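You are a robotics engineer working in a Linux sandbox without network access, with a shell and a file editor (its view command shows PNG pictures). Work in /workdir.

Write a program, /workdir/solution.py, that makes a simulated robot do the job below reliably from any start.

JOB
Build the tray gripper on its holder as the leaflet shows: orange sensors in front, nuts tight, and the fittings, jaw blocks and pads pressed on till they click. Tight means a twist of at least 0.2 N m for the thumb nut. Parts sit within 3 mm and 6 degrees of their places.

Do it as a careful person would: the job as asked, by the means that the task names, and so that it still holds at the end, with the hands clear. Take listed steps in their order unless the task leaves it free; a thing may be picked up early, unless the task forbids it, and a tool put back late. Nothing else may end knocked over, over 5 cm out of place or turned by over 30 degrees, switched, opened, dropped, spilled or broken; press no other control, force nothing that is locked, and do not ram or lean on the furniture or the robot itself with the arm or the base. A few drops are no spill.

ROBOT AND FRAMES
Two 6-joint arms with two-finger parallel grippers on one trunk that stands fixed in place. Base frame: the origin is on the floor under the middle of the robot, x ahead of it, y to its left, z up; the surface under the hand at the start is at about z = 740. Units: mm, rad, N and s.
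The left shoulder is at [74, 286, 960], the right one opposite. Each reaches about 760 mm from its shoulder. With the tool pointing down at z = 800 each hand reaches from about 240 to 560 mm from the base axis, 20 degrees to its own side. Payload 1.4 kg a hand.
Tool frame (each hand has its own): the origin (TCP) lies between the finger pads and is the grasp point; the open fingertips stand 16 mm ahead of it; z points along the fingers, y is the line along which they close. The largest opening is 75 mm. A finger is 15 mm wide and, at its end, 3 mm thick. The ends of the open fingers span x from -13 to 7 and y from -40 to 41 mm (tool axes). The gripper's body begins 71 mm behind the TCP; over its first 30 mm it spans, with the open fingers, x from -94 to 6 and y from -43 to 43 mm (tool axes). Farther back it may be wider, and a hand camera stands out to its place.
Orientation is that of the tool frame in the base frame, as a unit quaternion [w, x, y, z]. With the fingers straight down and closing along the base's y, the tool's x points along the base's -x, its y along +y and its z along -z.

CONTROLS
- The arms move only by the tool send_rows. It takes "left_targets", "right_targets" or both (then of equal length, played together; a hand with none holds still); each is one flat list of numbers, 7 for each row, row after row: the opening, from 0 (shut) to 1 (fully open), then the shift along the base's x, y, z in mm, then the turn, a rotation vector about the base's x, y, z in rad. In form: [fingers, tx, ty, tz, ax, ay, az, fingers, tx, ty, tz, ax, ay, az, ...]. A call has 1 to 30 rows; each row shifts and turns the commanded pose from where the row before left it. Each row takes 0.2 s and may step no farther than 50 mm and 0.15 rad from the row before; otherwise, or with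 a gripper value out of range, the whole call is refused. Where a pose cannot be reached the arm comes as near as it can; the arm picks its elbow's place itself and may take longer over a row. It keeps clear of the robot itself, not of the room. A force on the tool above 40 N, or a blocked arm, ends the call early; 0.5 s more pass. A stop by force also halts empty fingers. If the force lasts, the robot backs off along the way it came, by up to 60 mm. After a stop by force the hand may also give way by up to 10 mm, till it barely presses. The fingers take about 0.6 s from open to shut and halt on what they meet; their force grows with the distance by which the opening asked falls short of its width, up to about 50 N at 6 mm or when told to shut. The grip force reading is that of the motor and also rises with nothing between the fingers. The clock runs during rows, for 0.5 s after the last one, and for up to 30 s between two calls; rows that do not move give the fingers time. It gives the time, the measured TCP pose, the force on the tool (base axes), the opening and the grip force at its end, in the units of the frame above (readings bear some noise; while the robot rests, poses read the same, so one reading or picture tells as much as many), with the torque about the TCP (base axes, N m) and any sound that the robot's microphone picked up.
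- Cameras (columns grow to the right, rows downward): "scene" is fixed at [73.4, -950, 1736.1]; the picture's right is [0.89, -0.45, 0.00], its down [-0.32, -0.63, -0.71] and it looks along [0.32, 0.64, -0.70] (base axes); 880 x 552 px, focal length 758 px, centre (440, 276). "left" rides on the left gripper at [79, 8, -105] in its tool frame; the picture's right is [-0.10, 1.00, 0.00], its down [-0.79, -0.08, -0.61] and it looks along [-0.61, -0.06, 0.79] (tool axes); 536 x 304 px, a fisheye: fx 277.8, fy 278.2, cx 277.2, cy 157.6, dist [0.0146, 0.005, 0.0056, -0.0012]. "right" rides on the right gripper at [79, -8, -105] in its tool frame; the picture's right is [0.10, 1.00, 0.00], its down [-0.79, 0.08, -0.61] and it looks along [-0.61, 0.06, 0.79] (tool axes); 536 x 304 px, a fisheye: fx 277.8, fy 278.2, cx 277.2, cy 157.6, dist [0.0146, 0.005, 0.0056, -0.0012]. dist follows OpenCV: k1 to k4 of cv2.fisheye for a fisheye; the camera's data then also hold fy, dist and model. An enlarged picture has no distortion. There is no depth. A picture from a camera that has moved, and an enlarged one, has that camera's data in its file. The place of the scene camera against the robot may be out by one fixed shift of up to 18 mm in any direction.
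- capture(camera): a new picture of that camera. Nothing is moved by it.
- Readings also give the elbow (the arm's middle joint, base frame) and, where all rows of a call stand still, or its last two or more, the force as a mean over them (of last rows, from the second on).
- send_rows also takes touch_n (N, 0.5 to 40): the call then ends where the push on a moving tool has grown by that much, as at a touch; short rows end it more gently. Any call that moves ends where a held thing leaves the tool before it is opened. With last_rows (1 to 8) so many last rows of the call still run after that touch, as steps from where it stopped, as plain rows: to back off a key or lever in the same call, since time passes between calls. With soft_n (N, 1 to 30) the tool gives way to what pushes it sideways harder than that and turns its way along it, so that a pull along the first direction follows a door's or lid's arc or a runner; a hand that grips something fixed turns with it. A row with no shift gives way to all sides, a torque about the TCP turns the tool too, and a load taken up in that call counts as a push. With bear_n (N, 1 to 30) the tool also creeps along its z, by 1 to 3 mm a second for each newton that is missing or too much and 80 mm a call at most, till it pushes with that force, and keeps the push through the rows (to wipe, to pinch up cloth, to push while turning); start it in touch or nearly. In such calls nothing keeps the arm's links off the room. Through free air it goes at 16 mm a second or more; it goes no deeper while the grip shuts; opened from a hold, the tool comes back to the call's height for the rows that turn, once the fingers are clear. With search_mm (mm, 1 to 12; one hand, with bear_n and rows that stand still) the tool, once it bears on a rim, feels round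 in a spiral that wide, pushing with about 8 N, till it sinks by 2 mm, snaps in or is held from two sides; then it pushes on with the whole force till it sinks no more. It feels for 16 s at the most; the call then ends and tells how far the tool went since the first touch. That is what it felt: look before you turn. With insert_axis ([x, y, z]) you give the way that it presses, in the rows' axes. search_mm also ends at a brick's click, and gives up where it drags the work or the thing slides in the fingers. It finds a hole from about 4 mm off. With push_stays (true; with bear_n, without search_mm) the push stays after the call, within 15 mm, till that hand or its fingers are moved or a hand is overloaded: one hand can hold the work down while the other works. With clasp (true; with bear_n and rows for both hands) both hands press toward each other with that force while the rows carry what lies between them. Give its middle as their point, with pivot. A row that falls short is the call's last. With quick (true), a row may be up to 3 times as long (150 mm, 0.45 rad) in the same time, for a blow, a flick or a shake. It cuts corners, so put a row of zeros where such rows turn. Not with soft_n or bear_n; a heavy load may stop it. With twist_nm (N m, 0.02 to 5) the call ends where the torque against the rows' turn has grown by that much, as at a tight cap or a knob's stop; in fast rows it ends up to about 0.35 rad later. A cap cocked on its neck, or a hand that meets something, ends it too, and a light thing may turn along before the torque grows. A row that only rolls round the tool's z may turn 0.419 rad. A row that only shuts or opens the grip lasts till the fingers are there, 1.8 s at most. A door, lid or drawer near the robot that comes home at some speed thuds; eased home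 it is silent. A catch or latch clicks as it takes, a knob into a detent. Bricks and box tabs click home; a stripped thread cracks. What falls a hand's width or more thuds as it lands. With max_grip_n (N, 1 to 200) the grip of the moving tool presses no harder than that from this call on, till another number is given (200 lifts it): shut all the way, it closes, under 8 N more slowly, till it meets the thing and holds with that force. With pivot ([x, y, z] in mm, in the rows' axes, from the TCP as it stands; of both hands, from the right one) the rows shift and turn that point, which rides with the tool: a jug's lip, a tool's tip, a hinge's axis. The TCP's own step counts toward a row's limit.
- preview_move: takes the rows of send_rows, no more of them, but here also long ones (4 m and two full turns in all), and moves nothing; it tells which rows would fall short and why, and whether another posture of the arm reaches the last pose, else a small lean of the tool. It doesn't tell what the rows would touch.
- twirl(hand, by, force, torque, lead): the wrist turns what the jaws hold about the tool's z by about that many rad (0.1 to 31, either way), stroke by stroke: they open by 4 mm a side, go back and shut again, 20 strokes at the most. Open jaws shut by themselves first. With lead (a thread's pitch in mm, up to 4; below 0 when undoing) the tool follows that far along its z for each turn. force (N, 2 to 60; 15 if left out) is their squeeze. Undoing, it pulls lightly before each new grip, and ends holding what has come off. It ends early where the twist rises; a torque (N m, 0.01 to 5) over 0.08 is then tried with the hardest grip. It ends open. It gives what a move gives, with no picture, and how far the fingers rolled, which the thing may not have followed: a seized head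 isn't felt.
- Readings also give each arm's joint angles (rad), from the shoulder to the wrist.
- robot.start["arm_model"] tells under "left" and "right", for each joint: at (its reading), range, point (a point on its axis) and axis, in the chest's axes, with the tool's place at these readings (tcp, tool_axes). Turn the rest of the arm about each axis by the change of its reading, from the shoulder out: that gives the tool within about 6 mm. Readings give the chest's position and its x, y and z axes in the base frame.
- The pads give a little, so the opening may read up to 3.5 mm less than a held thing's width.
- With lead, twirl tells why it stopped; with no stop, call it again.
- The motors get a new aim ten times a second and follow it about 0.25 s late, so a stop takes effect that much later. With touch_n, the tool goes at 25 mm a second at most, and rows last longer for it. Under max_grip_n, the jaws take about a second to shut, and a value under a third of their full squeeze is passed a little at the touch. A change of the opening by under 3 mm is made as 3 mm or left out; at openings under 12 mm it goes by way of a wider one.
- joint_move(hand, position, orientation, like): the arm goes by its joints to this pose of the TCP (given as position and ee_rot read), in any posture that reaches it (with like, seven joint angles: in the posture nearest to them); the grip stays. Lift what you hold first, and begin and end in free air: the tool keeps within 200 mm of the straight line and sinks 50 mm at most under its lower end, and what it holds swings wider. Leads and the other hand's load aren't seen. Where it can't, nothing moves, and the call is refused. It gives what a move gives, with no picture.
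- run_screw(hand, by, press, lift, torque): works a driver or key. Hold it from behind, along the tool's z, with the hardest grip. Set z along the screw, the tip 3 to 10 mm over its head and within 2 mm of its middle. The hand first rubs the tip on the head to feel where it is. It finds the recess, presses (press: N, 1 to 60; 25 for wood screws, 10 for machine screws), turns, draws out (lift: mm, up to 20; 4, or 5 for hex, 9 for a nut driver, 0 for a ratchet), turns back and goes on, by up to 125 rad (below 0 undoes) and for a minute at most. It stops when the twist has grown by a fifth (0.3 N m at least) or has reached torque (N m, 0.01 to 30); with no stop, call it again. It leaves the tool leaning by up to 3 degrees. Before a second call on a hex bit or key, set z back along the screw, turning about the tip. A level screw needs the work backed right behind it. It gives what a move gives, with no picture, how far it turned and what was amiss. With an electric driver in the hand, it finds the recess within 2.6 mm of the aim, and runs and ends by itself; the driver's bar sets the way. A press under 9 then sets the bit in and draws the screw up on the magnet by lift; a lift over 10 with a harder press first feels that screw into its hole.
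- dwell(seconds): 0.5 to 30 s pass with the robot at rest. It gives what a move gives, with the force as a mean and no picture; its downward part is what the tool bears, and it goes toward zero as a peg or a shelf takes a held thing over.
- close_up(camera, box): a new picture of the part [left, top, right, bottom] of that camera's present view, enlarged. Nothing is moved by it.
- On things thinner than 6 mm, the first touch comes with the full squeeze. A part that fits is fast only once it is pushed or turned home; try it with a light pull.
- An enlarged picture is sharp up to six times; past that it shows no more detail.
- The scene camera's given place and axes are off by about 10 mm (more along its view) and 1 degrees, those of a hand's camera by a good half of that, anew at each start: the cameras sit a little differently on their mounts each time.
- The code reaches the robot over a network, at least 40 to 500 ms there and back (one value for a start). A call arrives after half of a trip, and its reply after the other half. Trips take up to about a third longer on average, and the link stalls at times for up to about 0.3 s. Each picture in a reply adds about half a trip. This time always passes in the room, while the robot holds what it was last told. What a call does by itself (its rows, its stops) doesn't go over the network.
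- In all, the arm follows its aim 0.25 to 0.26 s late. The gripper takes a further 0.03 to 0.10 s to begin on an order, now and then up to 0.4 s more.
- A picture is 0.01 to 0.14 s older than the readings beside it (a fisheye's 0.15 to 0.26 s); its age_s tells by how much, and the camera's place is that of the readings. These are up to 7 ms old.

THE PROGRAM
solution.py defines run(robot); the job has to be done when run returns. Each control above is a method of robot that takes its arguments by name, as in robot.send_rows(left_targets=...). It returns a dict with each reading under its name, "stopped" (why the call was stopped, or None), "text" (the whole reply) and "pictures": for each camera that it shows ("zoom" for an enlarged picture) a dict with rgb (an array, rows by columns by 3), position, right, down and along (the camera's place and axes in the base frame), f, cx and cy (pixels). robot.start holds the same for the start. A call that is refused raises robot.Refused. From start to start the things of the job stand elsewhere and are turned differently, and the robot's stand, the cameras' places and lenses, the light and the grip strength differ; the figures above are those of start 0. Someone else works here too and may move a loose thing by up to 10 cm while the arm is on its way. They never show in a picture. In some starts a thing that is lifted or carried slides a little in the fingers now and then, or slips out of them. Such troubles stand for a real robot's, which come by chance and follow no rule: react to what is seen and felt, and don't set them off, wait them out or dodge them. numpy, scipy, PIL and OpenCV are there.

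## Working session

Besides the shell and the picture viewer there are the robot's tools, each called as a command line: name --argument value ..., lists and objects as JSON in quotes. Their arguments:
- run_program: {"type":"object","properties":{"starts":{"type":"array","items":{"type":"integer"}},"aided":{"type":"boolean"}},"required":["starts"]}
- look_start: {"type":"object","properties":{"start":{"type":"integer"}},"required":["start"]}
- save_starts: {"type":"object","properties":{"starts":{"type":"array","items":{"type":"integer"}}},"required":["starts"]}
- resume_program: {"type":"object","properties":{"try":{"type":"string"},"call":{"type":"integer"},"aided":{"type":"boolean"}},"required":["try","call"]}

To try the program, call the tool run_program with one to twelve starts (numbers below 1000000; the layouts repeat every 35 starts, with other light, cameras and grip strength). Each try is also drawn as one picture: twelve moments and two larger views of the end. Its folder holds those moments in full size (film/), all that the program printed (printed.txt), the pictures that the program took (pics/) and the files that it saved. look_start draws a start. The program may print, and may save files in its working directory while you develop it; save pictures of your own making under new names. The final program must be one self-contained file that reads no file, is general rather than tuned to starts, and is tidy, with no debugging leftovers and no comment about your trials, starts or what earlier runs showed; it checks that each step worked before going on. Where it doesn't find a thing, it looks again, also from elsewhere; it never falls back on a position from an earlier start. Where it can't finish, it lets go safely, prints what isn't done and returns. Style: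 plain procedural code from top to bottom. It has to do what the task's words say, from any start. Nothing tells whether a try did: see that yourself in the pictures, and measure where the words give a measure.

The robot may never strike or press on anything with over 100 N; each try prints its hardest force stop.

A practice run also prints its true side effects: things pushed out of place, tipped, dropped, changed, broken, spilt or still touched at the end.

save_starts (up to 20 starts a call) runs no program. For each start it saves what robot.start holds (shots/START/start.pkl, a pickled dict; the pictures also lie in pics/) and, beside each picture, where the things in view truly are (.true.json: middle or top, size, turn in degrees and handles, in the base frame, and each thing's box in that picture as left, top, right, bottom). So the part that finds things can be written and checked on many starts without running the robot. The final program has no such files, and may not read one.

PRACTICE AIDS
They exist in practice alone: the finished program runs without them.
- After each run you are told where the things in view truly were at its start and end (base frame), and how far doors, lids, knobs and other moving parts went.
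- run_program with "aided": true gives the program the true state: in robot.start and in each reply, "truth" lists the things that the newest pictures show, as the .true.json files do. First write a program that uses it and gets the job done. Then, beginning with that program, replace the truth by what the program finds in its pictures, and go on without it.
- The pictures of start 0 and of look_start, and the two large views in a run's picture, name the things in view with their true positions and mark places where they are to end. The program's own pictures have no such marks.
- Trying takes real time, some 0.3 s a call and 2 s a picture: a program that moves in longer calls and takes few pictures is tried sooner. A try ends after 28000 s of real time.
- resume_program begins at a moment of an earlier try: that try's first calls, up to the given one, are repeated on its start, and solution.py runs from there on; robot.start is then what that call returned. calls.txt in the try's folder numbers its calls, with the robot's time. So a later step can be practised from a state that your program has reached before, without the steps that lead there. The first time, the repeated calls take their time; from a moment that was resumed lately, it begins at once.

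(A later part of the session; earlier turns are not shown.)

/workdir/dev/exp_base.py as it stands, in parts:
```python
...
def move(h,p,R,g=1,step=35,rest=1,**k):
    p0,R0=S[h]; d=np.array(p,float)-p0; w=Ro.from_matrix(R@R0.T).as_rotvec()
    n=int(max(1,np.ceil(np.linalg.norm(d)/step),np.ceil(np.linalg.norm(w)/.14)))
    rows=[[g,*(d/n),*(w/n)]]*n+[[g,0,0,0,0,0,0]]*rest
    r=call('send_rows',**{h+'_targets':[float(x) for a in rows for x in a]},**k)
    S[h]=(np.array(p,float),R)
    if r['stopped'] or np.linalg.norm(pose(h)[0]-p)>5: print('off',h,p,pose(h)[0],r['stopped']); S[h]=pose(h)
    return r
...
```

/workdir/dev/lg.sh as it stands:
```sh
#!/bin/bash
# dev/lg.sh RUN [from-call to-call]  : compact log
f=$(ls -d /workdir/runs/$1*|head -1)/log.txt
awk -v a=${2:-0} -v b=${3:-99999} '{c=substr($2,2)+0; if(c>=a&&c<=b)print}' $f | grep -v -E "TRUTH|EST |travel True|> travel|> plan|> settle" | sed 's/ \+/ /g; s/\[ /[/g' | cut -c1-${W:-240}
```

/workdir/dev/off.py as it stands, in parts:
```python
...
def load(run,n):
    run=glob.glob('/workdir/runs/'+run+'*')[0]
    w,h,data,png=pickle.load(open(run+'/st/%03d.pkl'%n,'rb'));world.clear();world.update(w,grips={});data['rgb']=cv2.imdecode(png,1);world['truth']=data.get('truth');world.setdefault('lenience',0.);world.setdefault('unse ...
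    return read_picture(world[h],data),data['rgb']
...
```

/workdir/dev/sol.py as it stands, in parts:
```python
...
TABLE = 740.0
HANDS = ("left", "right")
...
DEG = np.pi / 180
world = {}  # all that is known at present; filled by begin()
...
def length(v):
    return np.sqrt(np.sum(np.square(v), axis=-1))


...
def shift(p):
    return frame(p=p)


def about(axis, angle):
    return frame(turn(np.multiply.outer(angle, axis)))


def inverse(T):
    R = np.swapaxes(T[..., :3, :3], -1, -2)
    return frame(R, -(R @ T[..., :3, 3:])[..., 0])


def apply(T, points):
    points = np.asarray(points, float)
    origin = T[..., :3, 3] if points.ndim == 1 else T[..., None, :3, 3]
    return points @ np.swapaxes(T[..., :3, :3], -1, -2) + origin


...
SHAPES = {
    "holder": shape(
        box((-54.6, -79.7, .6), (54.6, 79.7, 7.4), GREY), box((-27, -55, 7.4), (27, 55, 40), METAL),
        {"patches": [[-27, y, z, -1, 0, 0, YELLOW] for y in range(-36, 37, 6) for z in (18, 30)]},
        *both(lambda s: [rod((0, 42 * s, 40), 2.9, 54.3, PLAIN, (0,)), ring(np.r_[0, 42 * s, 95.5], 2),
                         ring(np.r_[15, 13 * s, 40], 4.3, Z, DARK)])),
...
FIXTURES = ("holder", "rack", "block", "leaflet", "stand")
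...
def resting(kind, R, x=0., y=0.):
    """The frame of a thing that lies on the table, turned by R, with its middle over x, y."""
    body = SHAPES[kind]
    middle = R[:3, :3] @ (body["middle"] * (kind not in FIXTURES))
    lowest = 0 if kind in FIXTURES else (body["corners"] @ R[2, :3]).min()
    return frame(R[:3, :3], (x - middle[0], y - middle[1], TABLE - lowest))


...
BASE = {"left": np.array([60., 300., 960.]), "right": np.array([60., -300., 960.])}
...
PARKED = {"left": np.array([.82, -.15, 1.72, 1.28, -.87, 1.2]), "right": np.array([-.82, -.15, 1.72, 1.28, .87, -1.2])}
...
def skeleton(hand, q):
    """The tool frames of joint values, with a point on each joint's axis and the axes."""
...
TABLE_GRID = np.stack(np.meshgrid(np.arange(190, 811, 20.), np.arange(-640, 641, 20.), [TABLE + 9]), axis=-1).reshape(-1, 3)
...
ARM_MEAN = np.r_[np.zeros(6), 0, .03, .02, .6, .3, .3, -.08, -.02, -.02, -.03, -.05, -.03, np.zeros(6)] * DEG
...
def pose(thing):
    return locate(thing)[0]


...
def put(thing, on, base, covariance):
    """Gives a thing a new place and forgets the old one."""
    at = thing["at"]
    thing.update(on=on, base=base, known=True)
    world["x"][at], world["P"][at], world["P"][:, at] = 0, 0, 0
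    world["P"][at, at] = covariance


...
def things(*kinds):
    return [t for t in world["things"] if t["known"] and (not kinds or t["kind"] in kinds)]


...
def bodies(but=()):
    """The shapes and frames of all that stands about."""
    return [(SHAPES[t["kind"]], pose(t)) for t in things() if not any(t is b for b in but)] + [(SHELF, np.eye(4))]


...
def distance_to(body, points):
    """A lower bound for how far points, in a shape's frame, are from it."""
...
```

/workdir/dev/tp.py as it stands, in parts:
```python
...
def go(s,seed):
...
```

View /workdir/tmp/a.png

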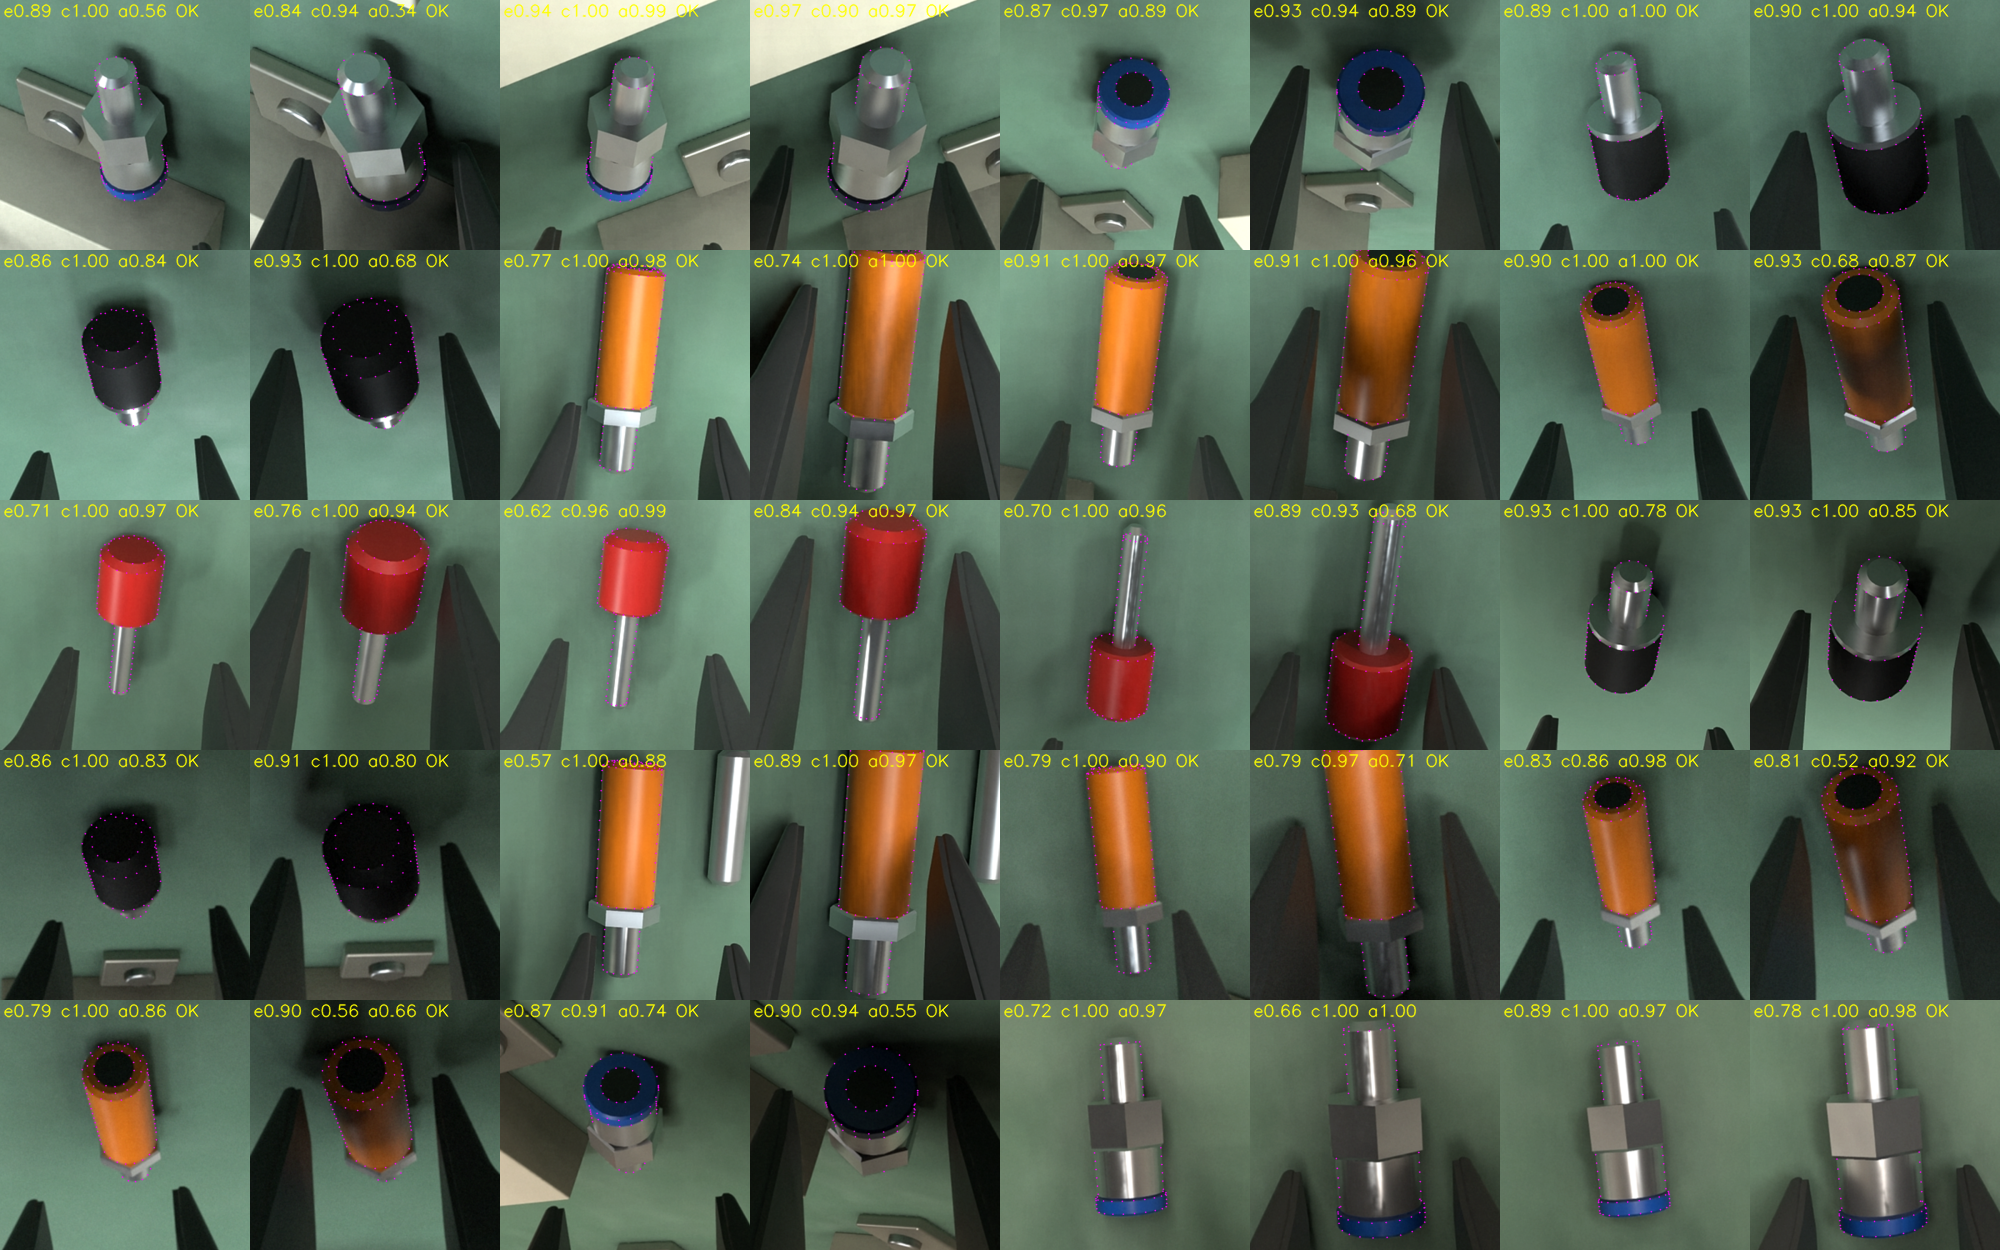

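```bash
cd /workdir/dev; cat tp.py; cat lay.py | head -40; python3 - <<'E'
import json,glob
for f in sorted(glob.glob('/workdir/shots/19/pics/*.true.json')):
    d=json.load(open(f));d=d if isinstance(d,list) else d.get('things',d)
    print(f,len(d));
    if 'scene' in f:
        for t in d[:40]: print({k:v for k,v in t.items() if k not in('box',)})
E
```

```text
# offline test of the planner: python3 tp.py "[surveyed starts]" seed [path] ; seed>0 moves loose things at random
import sys
from off import *
def layout(s,seed):
    w=pickle.load(open(f'/workdir/surv/{s}.pkl','rb'));world.clear();world.update(w,grips={},odds=np.ones(len(TABLE_GRID)));rnd=np.random.default_rng(seed*100+s);world.update(lenience=0.,green=1.*(TABLE_GRID[:,0]>pose(things('holder')[0])[0,3]-225))
    for t in world['things']:
        t.setdefault('last',None);t.setdefault('misses',0)
        if t['kind'] in FIXTURES or t['on'] is not None or (seed==0 and t['known']): continue
        k=t['kind'];T=pose(t) if t['known'] else pose(things(k)[0]);m=apply(T,SHAPES[k]['middle'])
        for _ in range(200):
            a=rnd.uniform(0,6.3);p=m+rnd.uniform(30,100)*np.r_[np.cos(a),np.sin(a),0];U=resting(k,about(Z,rnd.uniform(0,6.3))@T,*p[:2])
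            pts=apply(U,np.vstack([SHAPES[k]['edges'][:,:3],SHAPES[k]['patches'][:,:3]]))
            if 230<p[0]<700 and min(length((p-BASE[h])[:2]) for h in HANDS)<660 and min(distance_to(b,apply(inverse(F),pts)).min() for b,F in bodies([t]))>20: put(t,None,U,np.eye(6)*1e-6);break
    for h in HANDS: world[h]['read']=skeleton(h,PARKED[h])[0]
def tdesc(T): return f"t{np.degrees(np.arccos(np.clip(-T[2,2],-1,1)))*(1 if T[2,0]<=0.01 else -1):.0f}s{np.degrees(np.arcsin(np.clip(abs(T[2,1]),0,1))):.0f}"
def go(s,seed):
    layout(s,seed);t0=time.time();H=things('holder')[0];out=[];legs=0
    for kind,seat,_ in STEPS:
        step={'kind':kind,'on':H,'seat':seat};goal=seat_of(step);txt='';odd=False
        for n in range(5):
            t1=time.time();c=next_leg(step,0)
            if c is None: t=[t for t in things(kind) if not t['done']][0];txt+=f' NONE {desc(pose(t))}';odd=True;break
            t,p=c;legs+=1;arm=p['arm'];A=pose(t)@p['spin']@p['grip'];B=p['target']@p['grip']
            txt+=f" {arm['name'][0]}[{p['cost']:.0f} w{p['width']:.0f} {tdesc(A)}>{tdesc(B)}"+(f" sl{p['slack']} sk{length(p['skew'])/DEG*(1 if p['skew'][2] else -1):.0f} {time.time()-t1:.0f}s" if p['slack'] else '')+']';odd|=p['slack']>0 or n>1
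            if 'path' in sys.argv:
                t1=time.time()
                if find_path(arm,A@shift(-BACK_OFF*Z),opening_for(p['width'],p['skew'])) is None: txt+='NOPATH1';odd=True
                arm['read']=reading_for(arm,shift(way_out_of(t))@A);put(t,arm,inverse(p['grip']),np.eye(6)*1e-6);arm['holds']=t
                if find_path(arm,shift(way_to(step) if p['final'] else 30*Z)@B,p['width']) is None: txt+='NOPATH2';odd=True
                arm['holds']=None;arm['read']=reading_for(arm,B@shift(-BACK_OFF*Z));put(t,None,p['target'],np.eye(6)*1e-6)
                if find_path(arm,pose(arm)*0+skeleton(arm['name'],PARKED[arm['name']])[0],opening_for(p['width'])) is None: txt+='NOPATH3';odd=True
                arm['read']=skeleton(arm['name'],PARKED[arm['name']])[0]
                if time.time()-t1>6: txt+=f'slow{time.time()-t1:.0f}';odd=True
            put(t,None,p['target'],np.eye(6)*1e-6)
            if p['final']: break
        put(t,H,seat,np.eye(6)*1e-6);t['done']=True
        if odd or 'all' in sys.argv: out.append(kind+txt)
    print(s,seed,pose(H)[:2,3].round(),f'{time.time()-t0:.0f}s legs {legs}:',' | '.join(out),flush=True)
if __name__=='__main__':
    for s in eval(sys.argv[1]): go(s,int(sys.argv[2]))
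import json,glob,cv2,numpy as np,pickle
ims=[]
for s in range(20):
    T={}
    for c in ('scene','left','right'):
        for t in json.load(open(f'shots/{s}/pics/000_{c}.true.json'))['things']:
            T[(t['name'],tuple(t['centre']))]=t
    st=pickle.load(open(f'shots/{s}/start.pkl','rb'))
    print(s,st['left_position'],st['right_position'],st['chest position'],st['pictures']['scene']['position'],st['pictures']['scene']['f'])
    print('   ','; '.join(f"{k[0]} {int(k[1][0])},{int(k[1][1])},{int(k[1][2])} y{int(t['yaw'])} t{t['tilt']}" for k,t in sorted(T.items())))
    ims.append(st['pictures']['scene']['rgb'][:,:,::-1])
for k in range(5):
    cv2.imwrite(f'tmp/lay{k}.png',np.vstack([np.hstack(ims[4*k:4*k+2]),np.hstack(ims[4*k+2:4*k+4])]))
/workdir/shots/19/pics/000_left.true.json 16
/workdir/shots/19/pics/000_right.true.json 16
/workdir/shots/19/pics/000_scene.true.json 16
{'name': 'adapter plate', 'centre': [684.0, 168.0, 745.0], 'size': [110.0, 52.0, 10.0], 'yaw': -136.0, 'tilt': 0, 'foot_top_z': [740.0, 750.0]}
{'name': 'gripper head', 'centre': [418.0, 418.0, 760.0], 'size': [180.0, 52.0, 41.0], 'yaw': 142.0, 'tilt': 0, 'foot_top_z': [740.0, 781.0]}
{'name': 'dowel pin', 'centre': [524.0, 262.0, 755.0], 'size': [8.0, 8.0, 31.0], 'yaw': 159.0, 'tilt': 0, 'foot_top_z': [740.0, 771.0]}
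{'name': 'finger plate', 'centre': [590.0, -43.0, 799.0], 'size': [4.0, 64.0, 110.0], 'yaw': -90.0, 'tilt': 2, 'foot_top_z': [744.0, 854.0]}
{'name': 'lock pin', 'centre': [535.0, -174.0, 764.0], 'size': [14.0, 14.0, 41.0], 'yaw': 90.0, 'tilt': 92, 'foot_top_z': [756.0, 771.0]}
{'name': 'tray sensor', 'centre': [401.0, -154.0, 768.0], 'size': [16.0, 14.0, 47.0], 'yaw': -90.0, 'tilt': 0, 'foot_top_z': [745.0, 792.0]}
{'name': 'rubber buffer', 'centre': [503.0, -198.0, 760.0], 'size': [16.0, 16.0, 33.0], 'yaw': -71.0, 'tilt': 0, 'foot_top_z': [744.0, 777.0]}
{'name': 'dowel pin', 'centre': [550.0, -280.0, 755.0], 'size': [8.0, 8.0, 31.0], 'yaw': 81.0, 'tilt': 0, 'foot_top_z': [740.0, 771.0]}
{'name': 'finger plate', 'centre': [590.0, -87.0, 799.0], 'size': [4.0, 64.0, 110.0], 'yaw': -90.0, 'tilt': 2, 'foot_top_z': [744.0, 854.0]}
{'name': 'lock pin', 'centre': [535.0, -226.0, 764.0], 'size': [14.0, 14.0, 41.0], 'yaw': 90.0, 'tilt': 92, 'foot_top_z': [756.0, 771.0]}
{'name': 'tray sensor', 'centre': [449.0, -154.0, 768.0], 'size': [16.0, 14.0, 47.0], 'yaw': -90.0, 'tilt': 0, 'foot_top_z': [745.0, 792.0]}
{'name': 'rubber buffer', 'centre': [351.0, -92.0, 756.0], 'size': [16.0, 16.0, 33.0], 'yaw': 164.0, 'tilt': 0, 'foot_top_z': [740.0, 773.0]}
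{'name': 'thumb nut', 'centre': [449.0, 175.0, 747.0], 'size': [26.0, 26.0, 15.0], 'yaw': -79.0, 'tilt': 0, 'foot_top_z': [740.0, 755.0]}
{'name': 'air fitting', 'centre': [401.0, -106.0, 763.0], 'size': [17.0, 15.0, 34.0], 'yaw': -90.0, 'tilt': 0, 'foot_top_z': [746.0, 780.0]}
{'name': 'jaw block', 'centre': [692.0, 332.0, 756.0], 'size': [24.0, 116.0, 32.0], 'yaw': -79.0, 'tilt': 0, 'foot_top_z': [740.0, 772.0]}
{'name': 'finger pad', 'centre': [639.0, -130.0, 749.0], 'size': [16.0, 74.0, 19.0], 'yaw': 117.0, 'tilt': 0, 'foot_top_z': [740.0, 759.0]}
```

```bash
cd /workdir/dev; cat > tl.py <<'E'
# planner on the true layouts: python3 tl.py "[starts]" seed [path] [all]; seed>0: loose parts keep their places but get random yaws and are shifted up to 60 mm
from tp import *
import tp,json
NAMES={'adapter plate':'adapter','gripper head':'head','dowel pin':'dowel','finger plate':'plate','lock pin':'pin','tray sensor':'sensor','rubber buffer':'buffer','thumb nut':'nut','air fitting':'fitting','jaw block':'jaw','finger pad':'pad'}
def truth(s):
    T={}
    for c in('scene','left','right'):
        for t in json.load(open(f'/workdir/shots/{s}/pics/000_{c}.true.json'))['things']: T[(NAMES[t['name']],tuple(t['centre']))]=t
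    return T
def layout(s,seed):
    w=pickle.load(open('/workdir/surv/3.pkl','rb'));world.clear();world.update(w,grips={},lenience=0.,steps=[]);T=truth(s);rnd=np.random.default_rng(seed*100+s)
    for h in HANDS: world['x'][world[h]['at']]=ARM_MEAN
    first=np.array(min(c for k,c in T if k=='sensor'));H=things('holder')[0];move=shift(np.r_[first[:2]+(130,304),TABLE])@inverse(pose(H))
    for t in world['things']:
        t.setdefault('last',None);t.setdefault('misses',0)
        if t['kind'] in FIXTURES: put(t,None,resting(t['kind'],move@pose(t),*(move@pose(t))[:2,3]),np.eye(6)*1e-6)
        elif t['on'] is None: t['known']=False
    world['green']=1.*(TABLE_GRID[:,0]>pose(H)[0,3]-225)
    for (k,c),d in T.items():
        t=next((t for t in world['things'] if t['kind']==k and not t['known']),None)
        if t is None: continue
        R=about(Z,(d['yaw']+90)*DEG)@(about(X,np.pi/2) if d['tilt']>60 else np.eye(4))
        if k=='jaw' or k=='pad': R=about(Z,np.pi*0)@R
        put(t,None,resting(k,R,*c[:2]),np.eye(6)*1e-6)
    for t in world['things']:
        if t['kind'] in FIXTURES or t['on'] is not None or (seed==0 and t['known']): continue
        k=t['kind'];U0=pose(t) if t['known'] else pose(things(k)[0]);m=apply(U0,SHAPES[k]['middle']);far=60 if t['known'] else 130
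        for _ in range(300):
            a=rnd.uniform(0,6.3);p=m+rnd.uniform(0,far)*np.r_[np.cos(a),np.sin(a),0];U=resting(k,about(Z,rnd.uniform(0,6.3))@U0,*p[:2])
            pts=apply(U,np.vstack([SHAPES[k]['edges'][:,:3],SHAPES[k]['patches'][:,:3]]))
            if pose(H)[0,3]-200<p[0]<725 and min(length((p-BASE[h])[:2]) for h in HANDS)<665 and min(distance_to(b,apply(inverse(F),pts)).min() for b,F in bodies([t]))>20: put(t,None,U,np.eye(6)*1e-6);break
    for h in HANDS: world[h]['read']=skeleton(h,PARKED[h])[0]
tp.layout=layout
if __name__=='__main__':
    if sys.argv[1]=='far':
        for s in range(20):
            o=[]
            for (k,c),d in truth(s).items():
                r=min((length((np.array(c)-BASE[h])[:2]),h) for h in HANDS);v=(np.array(c)-BASE[r[1]])[:2]
                if r[0]>570 and k not in('plate','pin'): o.append(f"{k} r{r[0]:.0f} a{(d['yaw']+(90 if k in('jaw','pad') else 0)-np.degrees(np.arctan2(v[1],v[0]))+90)%180-90:.0f}{' side' if d['tilt']>60 else ''}")
            print(s,len(truth(s)),np.array(min(c for k,c in truth(s) if k=='sensor'))[:2]+(130,304),o)
    else:
        for s in eval(sys.argv[1]): go(s,int(sys.argv[2]))
E
python3 tl.py far; export OMP_NUM_THREADS=1; (python3 tl.py "range(0,20,2)" 0 > /tmp/a.txt 2>&1 & python3 tl.py "range(1,20,2)" 0 > /tmp/b.txt 2>&1; wait); cat /tmp/a.txt /tmp/b.txt | sort -n | cut -c1-400
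```

```text
0 16 [431. -50.] []
1 16 [481. 100.] ['buffer r578 a57']
2 16 [481.   0.] ['adapter r603 a56']
3 16 [431.  50.] ['dowel r585 a-20', 'buffer r605 a30']
4 16 [431. -50.] ['buffer r609 a-69']
5 16 [531. 100.] ['pad r649 a-9']
6 16 [481. 100.] []
7 16 [431.   0.] []
8 16 [431. -50.] []
9 16 [431.   0.] []
10 16 [431.   0.] ['pad r611 a5']
11 16 [481.  50.] ['jaw r611 a0', 'pad r595 a9']
12 16 [431.   0.] ['dowel r571 a-66']
13 16 [431.   0.] ['pad r573 a-34']
14 16 [531. -50.] ['dowel r665 a32', 'jaw r600 a-80 side']
15 16 [431.   0.] ['adapter r573 a36', 'buffer r668 a-19']
16 16 [481.  50.] ['jaw r592 a-64 side']
17 16 [481.  50.] ['dowel r653 a-19', 'buffer r659 a70']
18 16 [431. 150.] ['buffer r575 a-37']
19 16 [531. 150.] ['adapter r638 a56', 'jaw r633 a8', 'pad r603 a11']
0 0 [431. -50.] 5s legs 22: pad r[3 w16 t26s12>t27s0 sl0.5 sk-12 0s]
1 0 [481. 100.] 7s legs 24: jaw l[19 w32 t-33s11>t54s0 sl0.5 sk-12 1s] l[4 w24 t-54s0>t36s0] | buffer r[12 w16 t23s12>t18s0 sl0.5 sk-12 1s] l[3 w16 t18s0>t18s0]
2 0 [481.   0.] 5s legs 20: adapter r[4 w52 t36s0>t36s0 sl0.5 sk15 1s] | buffer r[5 w16 t47s5>t36s0 sl0.5 sk-12 1s]
3 0 [431.  50.] 6s legs 22: jaw l[19 w32 t-30s10>t54s0 sl0.5 sk-12 2s] l[4 w24 t-54s0>t36s0]
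4 0 [431. -50.] 7s legs 22: pad r[7 w16 t27s0>t27s0 sl2 sk-0 0s]
5 0 [531. 100.] 7s legs 23: pad r[10 w16 t-19s18>t9s0 sl1 sk-24 2s] l[3 w16 t18s0>t18s0]
6 0 [481. 100.] 6s legs 23: 
7 0 [431.   0.] 4s legs 20: 
8 0 [431. -50.] 6s legs 22: 
9 0 [431.   0.] 6s legs 21: pad r[4 w16 t32s11>t36s0 sl0.5 sk-12 0s]
10 0 [431.   0.] 6s legs 21: 
11 0 [481.  50.] 7s legs 22: jaw l[2 w24 t-20s19>t9s0 sl1 sk-24 0s] | pad r[11 w16 t-24s15>t0s0 sl1 sk-24 2s] l[3 w16 t27s0>t27s0]
12 0 [431.   0.] 6s legs 22: pad r[4 w16 t31s10>t36s0 sl0.5 sk-12 0s]
13 0 [431.   0.] 6s legs 23: 
14 0 [531. -50.] 5s legs 21: jaw l[12 w32 t22s22>t90s90 sl1 sk-24 1s] | buffer r[7 w16 t45s0>t45s0 sl1 sk-0 0s]
15 0 [431.   0.] 6s legs 23: 
16 0 [481.  50.] 8s legs 24: jaw r[34 w32 t36s0>t36s0] r[20 w32 t-27s0>t63s0] l[4 w24 t-54s0>t36s0] | pad r[10 w16 t-21s20>t9s0 sl1 sk-24 2s] l[2 w16 t18s0>t18s0]
17 0 [481.  50.] 6s legs 20: pad r[6 w16 t43s5>t54s0 sl0.5 sk-12 1s]
18 0 [431. 150.] 6s legs 23: jaw l[19 w32 t-32s11>t54s0 sl0.5 sk-12 1s] l[4 w24 t-54s0>t36s0]
19 0 [531. 150.] 6s legs 22: adapter l[16 w52 t32s17>t45s0 sl1 sk-24 1s] l[2 w52 t0s0>t0s0] | jaw l[4 w24 t36s0>t36s0 sl0.5 sk15 0s] | pad r[13 w16 t24s24>t0s0 sl1 sk-24 1s] l[2 w16 t18s0>t18s0]
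```

```bash
cd /workdir/dev; export OMP_NUM_THREADS=1; (python3 tl.py "range(20)" 1 > /tmp/a.txt 2>&1 & python3 tl.py "range(20)" 2 > /tmp/b.txt 2>&1; wait); cat /tmp/a.txt /tmp/b.txt | sort -n | sed -E 's/ [0-9]+s\]/]/g; s/ \[[^]]*\] [0-9]+s legs/ legs/' | cut -c1-330
```

```text
0 1 legs 22: pad r[7 w16 t34s22>t36s0 sl1 sk-24]
0 2 legs 20: jaw l[2 w24 t18s18>t18s0 sl1 sk-24]
1 1 legs 23: jaw l[20 w32 t-27s12>t63s0 sl0.5 sk-12] l[4 w24 t-54s0>t36s0]
1 2 legs 23: jaw l[14 w32 t38s18>t90s90 sl1 sk-24] | buffer r[13 w16 t27s0>t27s0 sl1 sk-0] l[3 w16 t18s0>t18s0]
2 1 legs 20: adapter l[13 w52 t45s0>t45s0 sl1 sk30] | buffer r[4 w16 t26s6>t36s0 sl0.5 sk-12] | pad r[5 w16 t41s11>t45s0 sl0.5 sk-12]
2 2 legs 21: buffer r[8 w16 t45s0>t45s0 sl1 sk-0]
3 1 legs 22: jaw l[19 w32 t-31s10>t54s0 sl0.5 sk-12] l[4 w24 t-54s0>t36s0]
3 2 legs 22: jaw l[19 w32 t-32s10>t54s0 sl0.5 sk-12] l[4 w24 t-54s0>t36s0]
4 1 legs 23: pad r[3 w16 t27s0>t27s0 sl0.5 sk15]
4 2 legs 21: 
5 1 legs 22: pad r[13 w16 t-24s23>t-9s0 sl1 sk-24] l[3 w16 t18s0>t18s0]
5 2 legs 23: jaw l[4 w24 t25s11>t18s0 sl0.5 sk-12]
6 1 legs 23: jaw l[19 w32 t-34s11>t54s0 sl0.5 sk-12] l[4 w24 t-54s0>t36s0]
6 2 legs 22: pad r[8 w16 t52s3>t63s0 sl0.5 sk-12]
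7 1 legs 20: 
7 2 legs 20: 
8 1 legs 23: 
8 2 legs 23: 
9 1 legs 20: pad r[4 w16 t35s12>t36s0 sl0.5 sk-12]
9 2 legs 22: 
10 1 legs 21: 
10 2 legs 22: jaw l[20 w32 t19s9>t9s0 sl0.5 sk-12] l[12 w32 t9s0>t90s90]
11 1 legs 22: jaw l[8 w24 t54s0>t54s0 sl1 sk-0] | pad r[13 w16 t44s12>t45s0 sl0.5 sk-12] l[2 w16 t18s0>t18s0]
11 2 legs 21: pad r[9 w16 t47s9>t54s0 sl0.5 sk-12]
12 1 legs 22: 
12 2 legs 23: jaw l[22 w32 t42s11>t-54s0 sl0.5 sk-12] l[9 w24 t-18s0>t72s0]
13 1 legs 23: jaw r[26 w32 t36s0>t-54s0] r[14 w24 t54s0>t-36s0] r[2 w24 t9s0>t9s0]
13 2 legs 22: jaw r[25 w32 t14s9>t18s0 sl0.5 sk-12] l[12 w32 t9s0>t90s90] | pad r[4 w16 t38s12>t36s0 sl0.5 sk-12]
14 1 legs 23: jaw l[21 w32 t36s0>t-54s0 sl1.5 sk45] l[10 w24 t-18s0>t72s0] | buffer r[8 w16 t45s0>t45s0 sl1 sk-0]
14 2 legs 23: jaw l[18 w32 t45s0>t-45s0 sl1 sk30] r[5 w24 t-45s0>t45s0]
15 1 legs 23: pad r[7 w16 t54s12>t54s0 sl0.5 sk-12]
15 2 legs 23: 
16 1 legs 22: jaw l[13 w32 t36s21>t90s90 sl1 sk-24]
16 2 legs 21: jaw NONE [659.6 103.9 752. ] yaw78.0 tilt90.0
17 1 legs 21: adapter l[14 w52 t12s11>t9s0 sl0.5 sk-12] l[3 w52 t9s0>t9s0] | jaw l[3 w24 t26s23>t18s0 sl1 sk-24] | pad r[11 w16 t53s6>t63s0 sl0.5 sk-12]
17 2 legs 22: 
18 1 legs 23: 
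18 2 legs 23: 
19 1 legs 22: adapter l[20 w52 t36s0>t36s0 sl1.5 sk45] l[3 w52 t0s0>t0s0]
19 2 legs 22: adapter l[16 w52 t50s9>t27s0 sl1 sk-24] l[2 w52 t0s0>t0s0] | jaw l[12 w24 t54s0>t54s0 sl1 sk-0]
```

```bash
cd /workdir; python3 dev/sm.py 022_start19 | tail -3 | cut -c1-700; n=$(grep -m1 "> nudge" runs/022_start19/log.txt | awk '{print substr($2,2)}'); W=190 dev/lg.sh 022_start19 $n $((n+26)) | grep -E "send_|nudge|fit adapter |PIC" | head -50
```

```text
dowel c119 p61: [r t45s0>t45s0] ***DROP FORGET(dowel c130) !take(c130) GO_AND_SEE - - - - GO_AND_SEE FOUND [r t45s0>t45s0] L6.11 p0.68 @[0. 0. 0.5] y-0.0 t0.2  102s
adapter c164 p77: [l t36s0>t36s0 sl1.5 sk45 LAY] !take(c174) [l t36s0>t36s0 sl1.5 sk45 LAY] FORGET(adapter c176) - !take(c176) GO_AND_SEE FOUND NONE NUDGE FORGET(adapter c187) GO_AND_SEE FOUND NONE NUDGE FORGET(adapter c199) GO_AND_SEE FALLEN NONE NUDGE FORGET(adapter c212) GO_AND_SEE FOUND NONE NUDGE FORGET(adapter c223) GO_AND_SEE FALLEN NONE NUDGE FORGET(adapter c235) GO_AND_SEE FOUND NONE NUDGE STOP(c241 row 10: the arm was blocked [reset] {'stops so far': 1}) !travel(c242) NONE NUDGE FORGET(adapter c249) GO_AND_SEE FOUND NONE NUDGE FORGET(adapter c260) GO_AND_SEE FOUND NONE NUDGE FORGET(adapter c266) - GO_AND_SEE FOUND NONE NUDGE STOP(c278 ow 3: the force on the tool passed its limit at
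 missing [] 1205.8s
 414.9 c179 PIC 82 l zoom f958
 416.4 c179 > nudge adapter
 420.5 c180 send_ l n1 o0 [0. 0. 0.] -> t297.2 [620.1, 179.1, 855.2] F [-0.3, 0.0, -1.0] T [0.04, -0.02, 0.01] gap 0.0 42.8 
 423.1 c181 send_ l n10 o0 [105.6 65.7 -98.2] -> t299.8 [728.0, 245.5, 761.0] F [1.2, 0.8, -0.5] T [0.03, 0.0, -0.03] gap 0.0 42.3 
 424.5 c182 PIC 83 l zoom f464
 424.7 c182 fit adapter n133 e0.98 c0.43 s17.5 r10 [-1.2 -3.3 -6.5] 1.6deg
 424.7 c182 fit adapter wide n133 e0.98 c0.43 s9.4 r23 [-1.2 -3.4 -6.5] 1.7deg
 426.1 c183 send_ l n4 o0 [-6.7 -0.6 -32.4] -> t301.6 [727.6, 244.3, 736.7] F [-4.8, 0.6, 11.4] T [-0.01, 0.0, -0.01] gap 0.0 42.3 
 426.8 c184 send_ l n2 o0 [-6.1 0.1 -6.5] -> t302.7 [725.4, 244.1, 735.8] F [-6.6, 1.1, 10.2] T [-0.03, -0.04, 0.0] gap 0.0 42.4 
 431.4 c185 send_ l n20 o0 [-36.7 -88.7 0. ] {'touch_n': 12} -> t307.3 [696.1, 153.6, 736.6] F [0.8, -0.2, 6.3] T [-0.02, -0.02, 0.02] gap 0.0 42.3 
 432.4 c186 send_ l n2 o0 [7.4 -1.8 0.8] -> t308.3 [701.0, 152.1, 736.6] F [-0.7, 0.5, 6.0] T [-0.02, -0.08, 0.02] gap 0.0 42.3 
 433.4 c187 send_ l n3 o0 [1.5 3.6 15. ] -> t309.5 [693.1, 156.8, 740.0] F [2.2, -0.9, 0.0] T [-0.03, -0.05, 0.03] gap 0.0 42.3 
 433.4 c187 < nudge True 
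 436.6 c188 send_ l n11 o75 [-138. 33.3 156.6] -> t312.6 [547.2, 191.1, 890.3] F [-0.9, 0.7, 0.5] T [0.01, 0.02, 0.01] gap 74.6 0.0 
 437.6 c189 send_ l n3 o75 [9.2 -2. 8. ] -> t313.8 [556.1, 189.7, 899.2] F [0.1, 0.8, -0.5] T [-0.02, 0.0, 0.0] gap 74.6 0.0 
 439.3 c190 PIC 84 l fish
 441.2 c191 PIC 85 l zoom f1301
 442.8 c191 > nudge adapter
 447.1 c192 send_ l n1 o0 [0. 0. 0.] -> t318.5 [556.9, 189.5, 900.5] F [-0.6, 0.6, -0.6] T [-0.01, -0.04, 0.05] gap 0.0 39.7 
 449.3 c193 send_ l n11 o0 [147.2 -28. -144.1] -> t321.3 [703.5, 162.0, 752.2] F [-1.1, 0.1, 0.2] T [0.02, 0.01, 0.02] gap 0.0 39.9 
 450.6 c194 PIC 86 l zoom f564
 450.6 c194 fit adapter n111 e0.95 c0.52 s12.1 r6 [2.1 -1.9 -0.4] 0.4deg
 451.5 c195 send_ l n2 o0 [3.3 -1.9 -10.9] -> t322.6 [707.9, 159.5, 743.5] F [0.3, 0.7, -0.2] T [0.03, 0.02, 0.02] gap 0.0 39.1 
 452.2 c196 send_ l n2 o0 [-2.1 0.8 -2. ] -> t323.5 [705.7, 159.6, 741.2] F [-0.1, 0.9, 0.2] T [-0.01, 0.03, 0.01] gap 0.0 40.1 
 454.5 c197 send_ l n8 o0 [0. -36. 0.] {'touch_n': 12} -> t325.7 [710.7, 126.2, 746.5] F [2.0, 0.4, 1.4] T [0.02, -0.03, -0.01] gap 0.0 40.1 
 455.9 c198 send_ l n2 o0 [5. 2.6 5.3] -> t326.7 [708.8, 127.3, 742.8] F [3.7, -0.5, -2.1] T [0.02, -0.01, 0.01] gap 0.0 39.8 
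 457.3 c199 send_ l n3 o0 [-0.2 3.9 15. ] -> t327.9 [712.1, 129.6, 760.4] F [-2.0, 1.5, 0.7] T [-0.03, 0.01, 0.01] gap 0.0 40.1 
 457.3 c199 < nudge True 
 460.7 c200 send_ l n12 o75 [-142.6 -23.1 151.5] -> t331.2 [567.5, 107.0, 911.1] F [-1.8, 0.3, -0.6] T [-0.02, 0.02, 0.04] gap 74.9 0.1 
 463.0 c201 PIC 87 l fish
 466.2 c202 PIC 88 l zoom f1292
 468.7 c203 PIC 89 l zoom f448
 487.4 c204 PIC 90 l zoom f1239
 496.1 c204 > nudge adapter
 507.2 c205 send_ l n1 o0 [0. 0. 0.] -> t352.4 [568.5, 106.6, 914.3] F [-0.5, 0.4, -0.9] T [-0.02, -0.01, -0.01] gap 0.0 42.5 
```

```bash
cd /workdir; wc -l src/*.py; ls runs | tail -5
```

```text
   105 src/10_frames.py
   211 src/20_shapes.py
   112 src/25_parts.py
    59 src/30_arm.py
   169 src/40_filter.py
   511 src/50_vision.py
   134 src/55_fallen.py
   375 src/60_plan.py
   271 src/70_motion.py
   417 src/80_work.py
    94 src/90_run.py
  2458 total
021_start8
022_start10
022_start12
022_start14
022_start19
```

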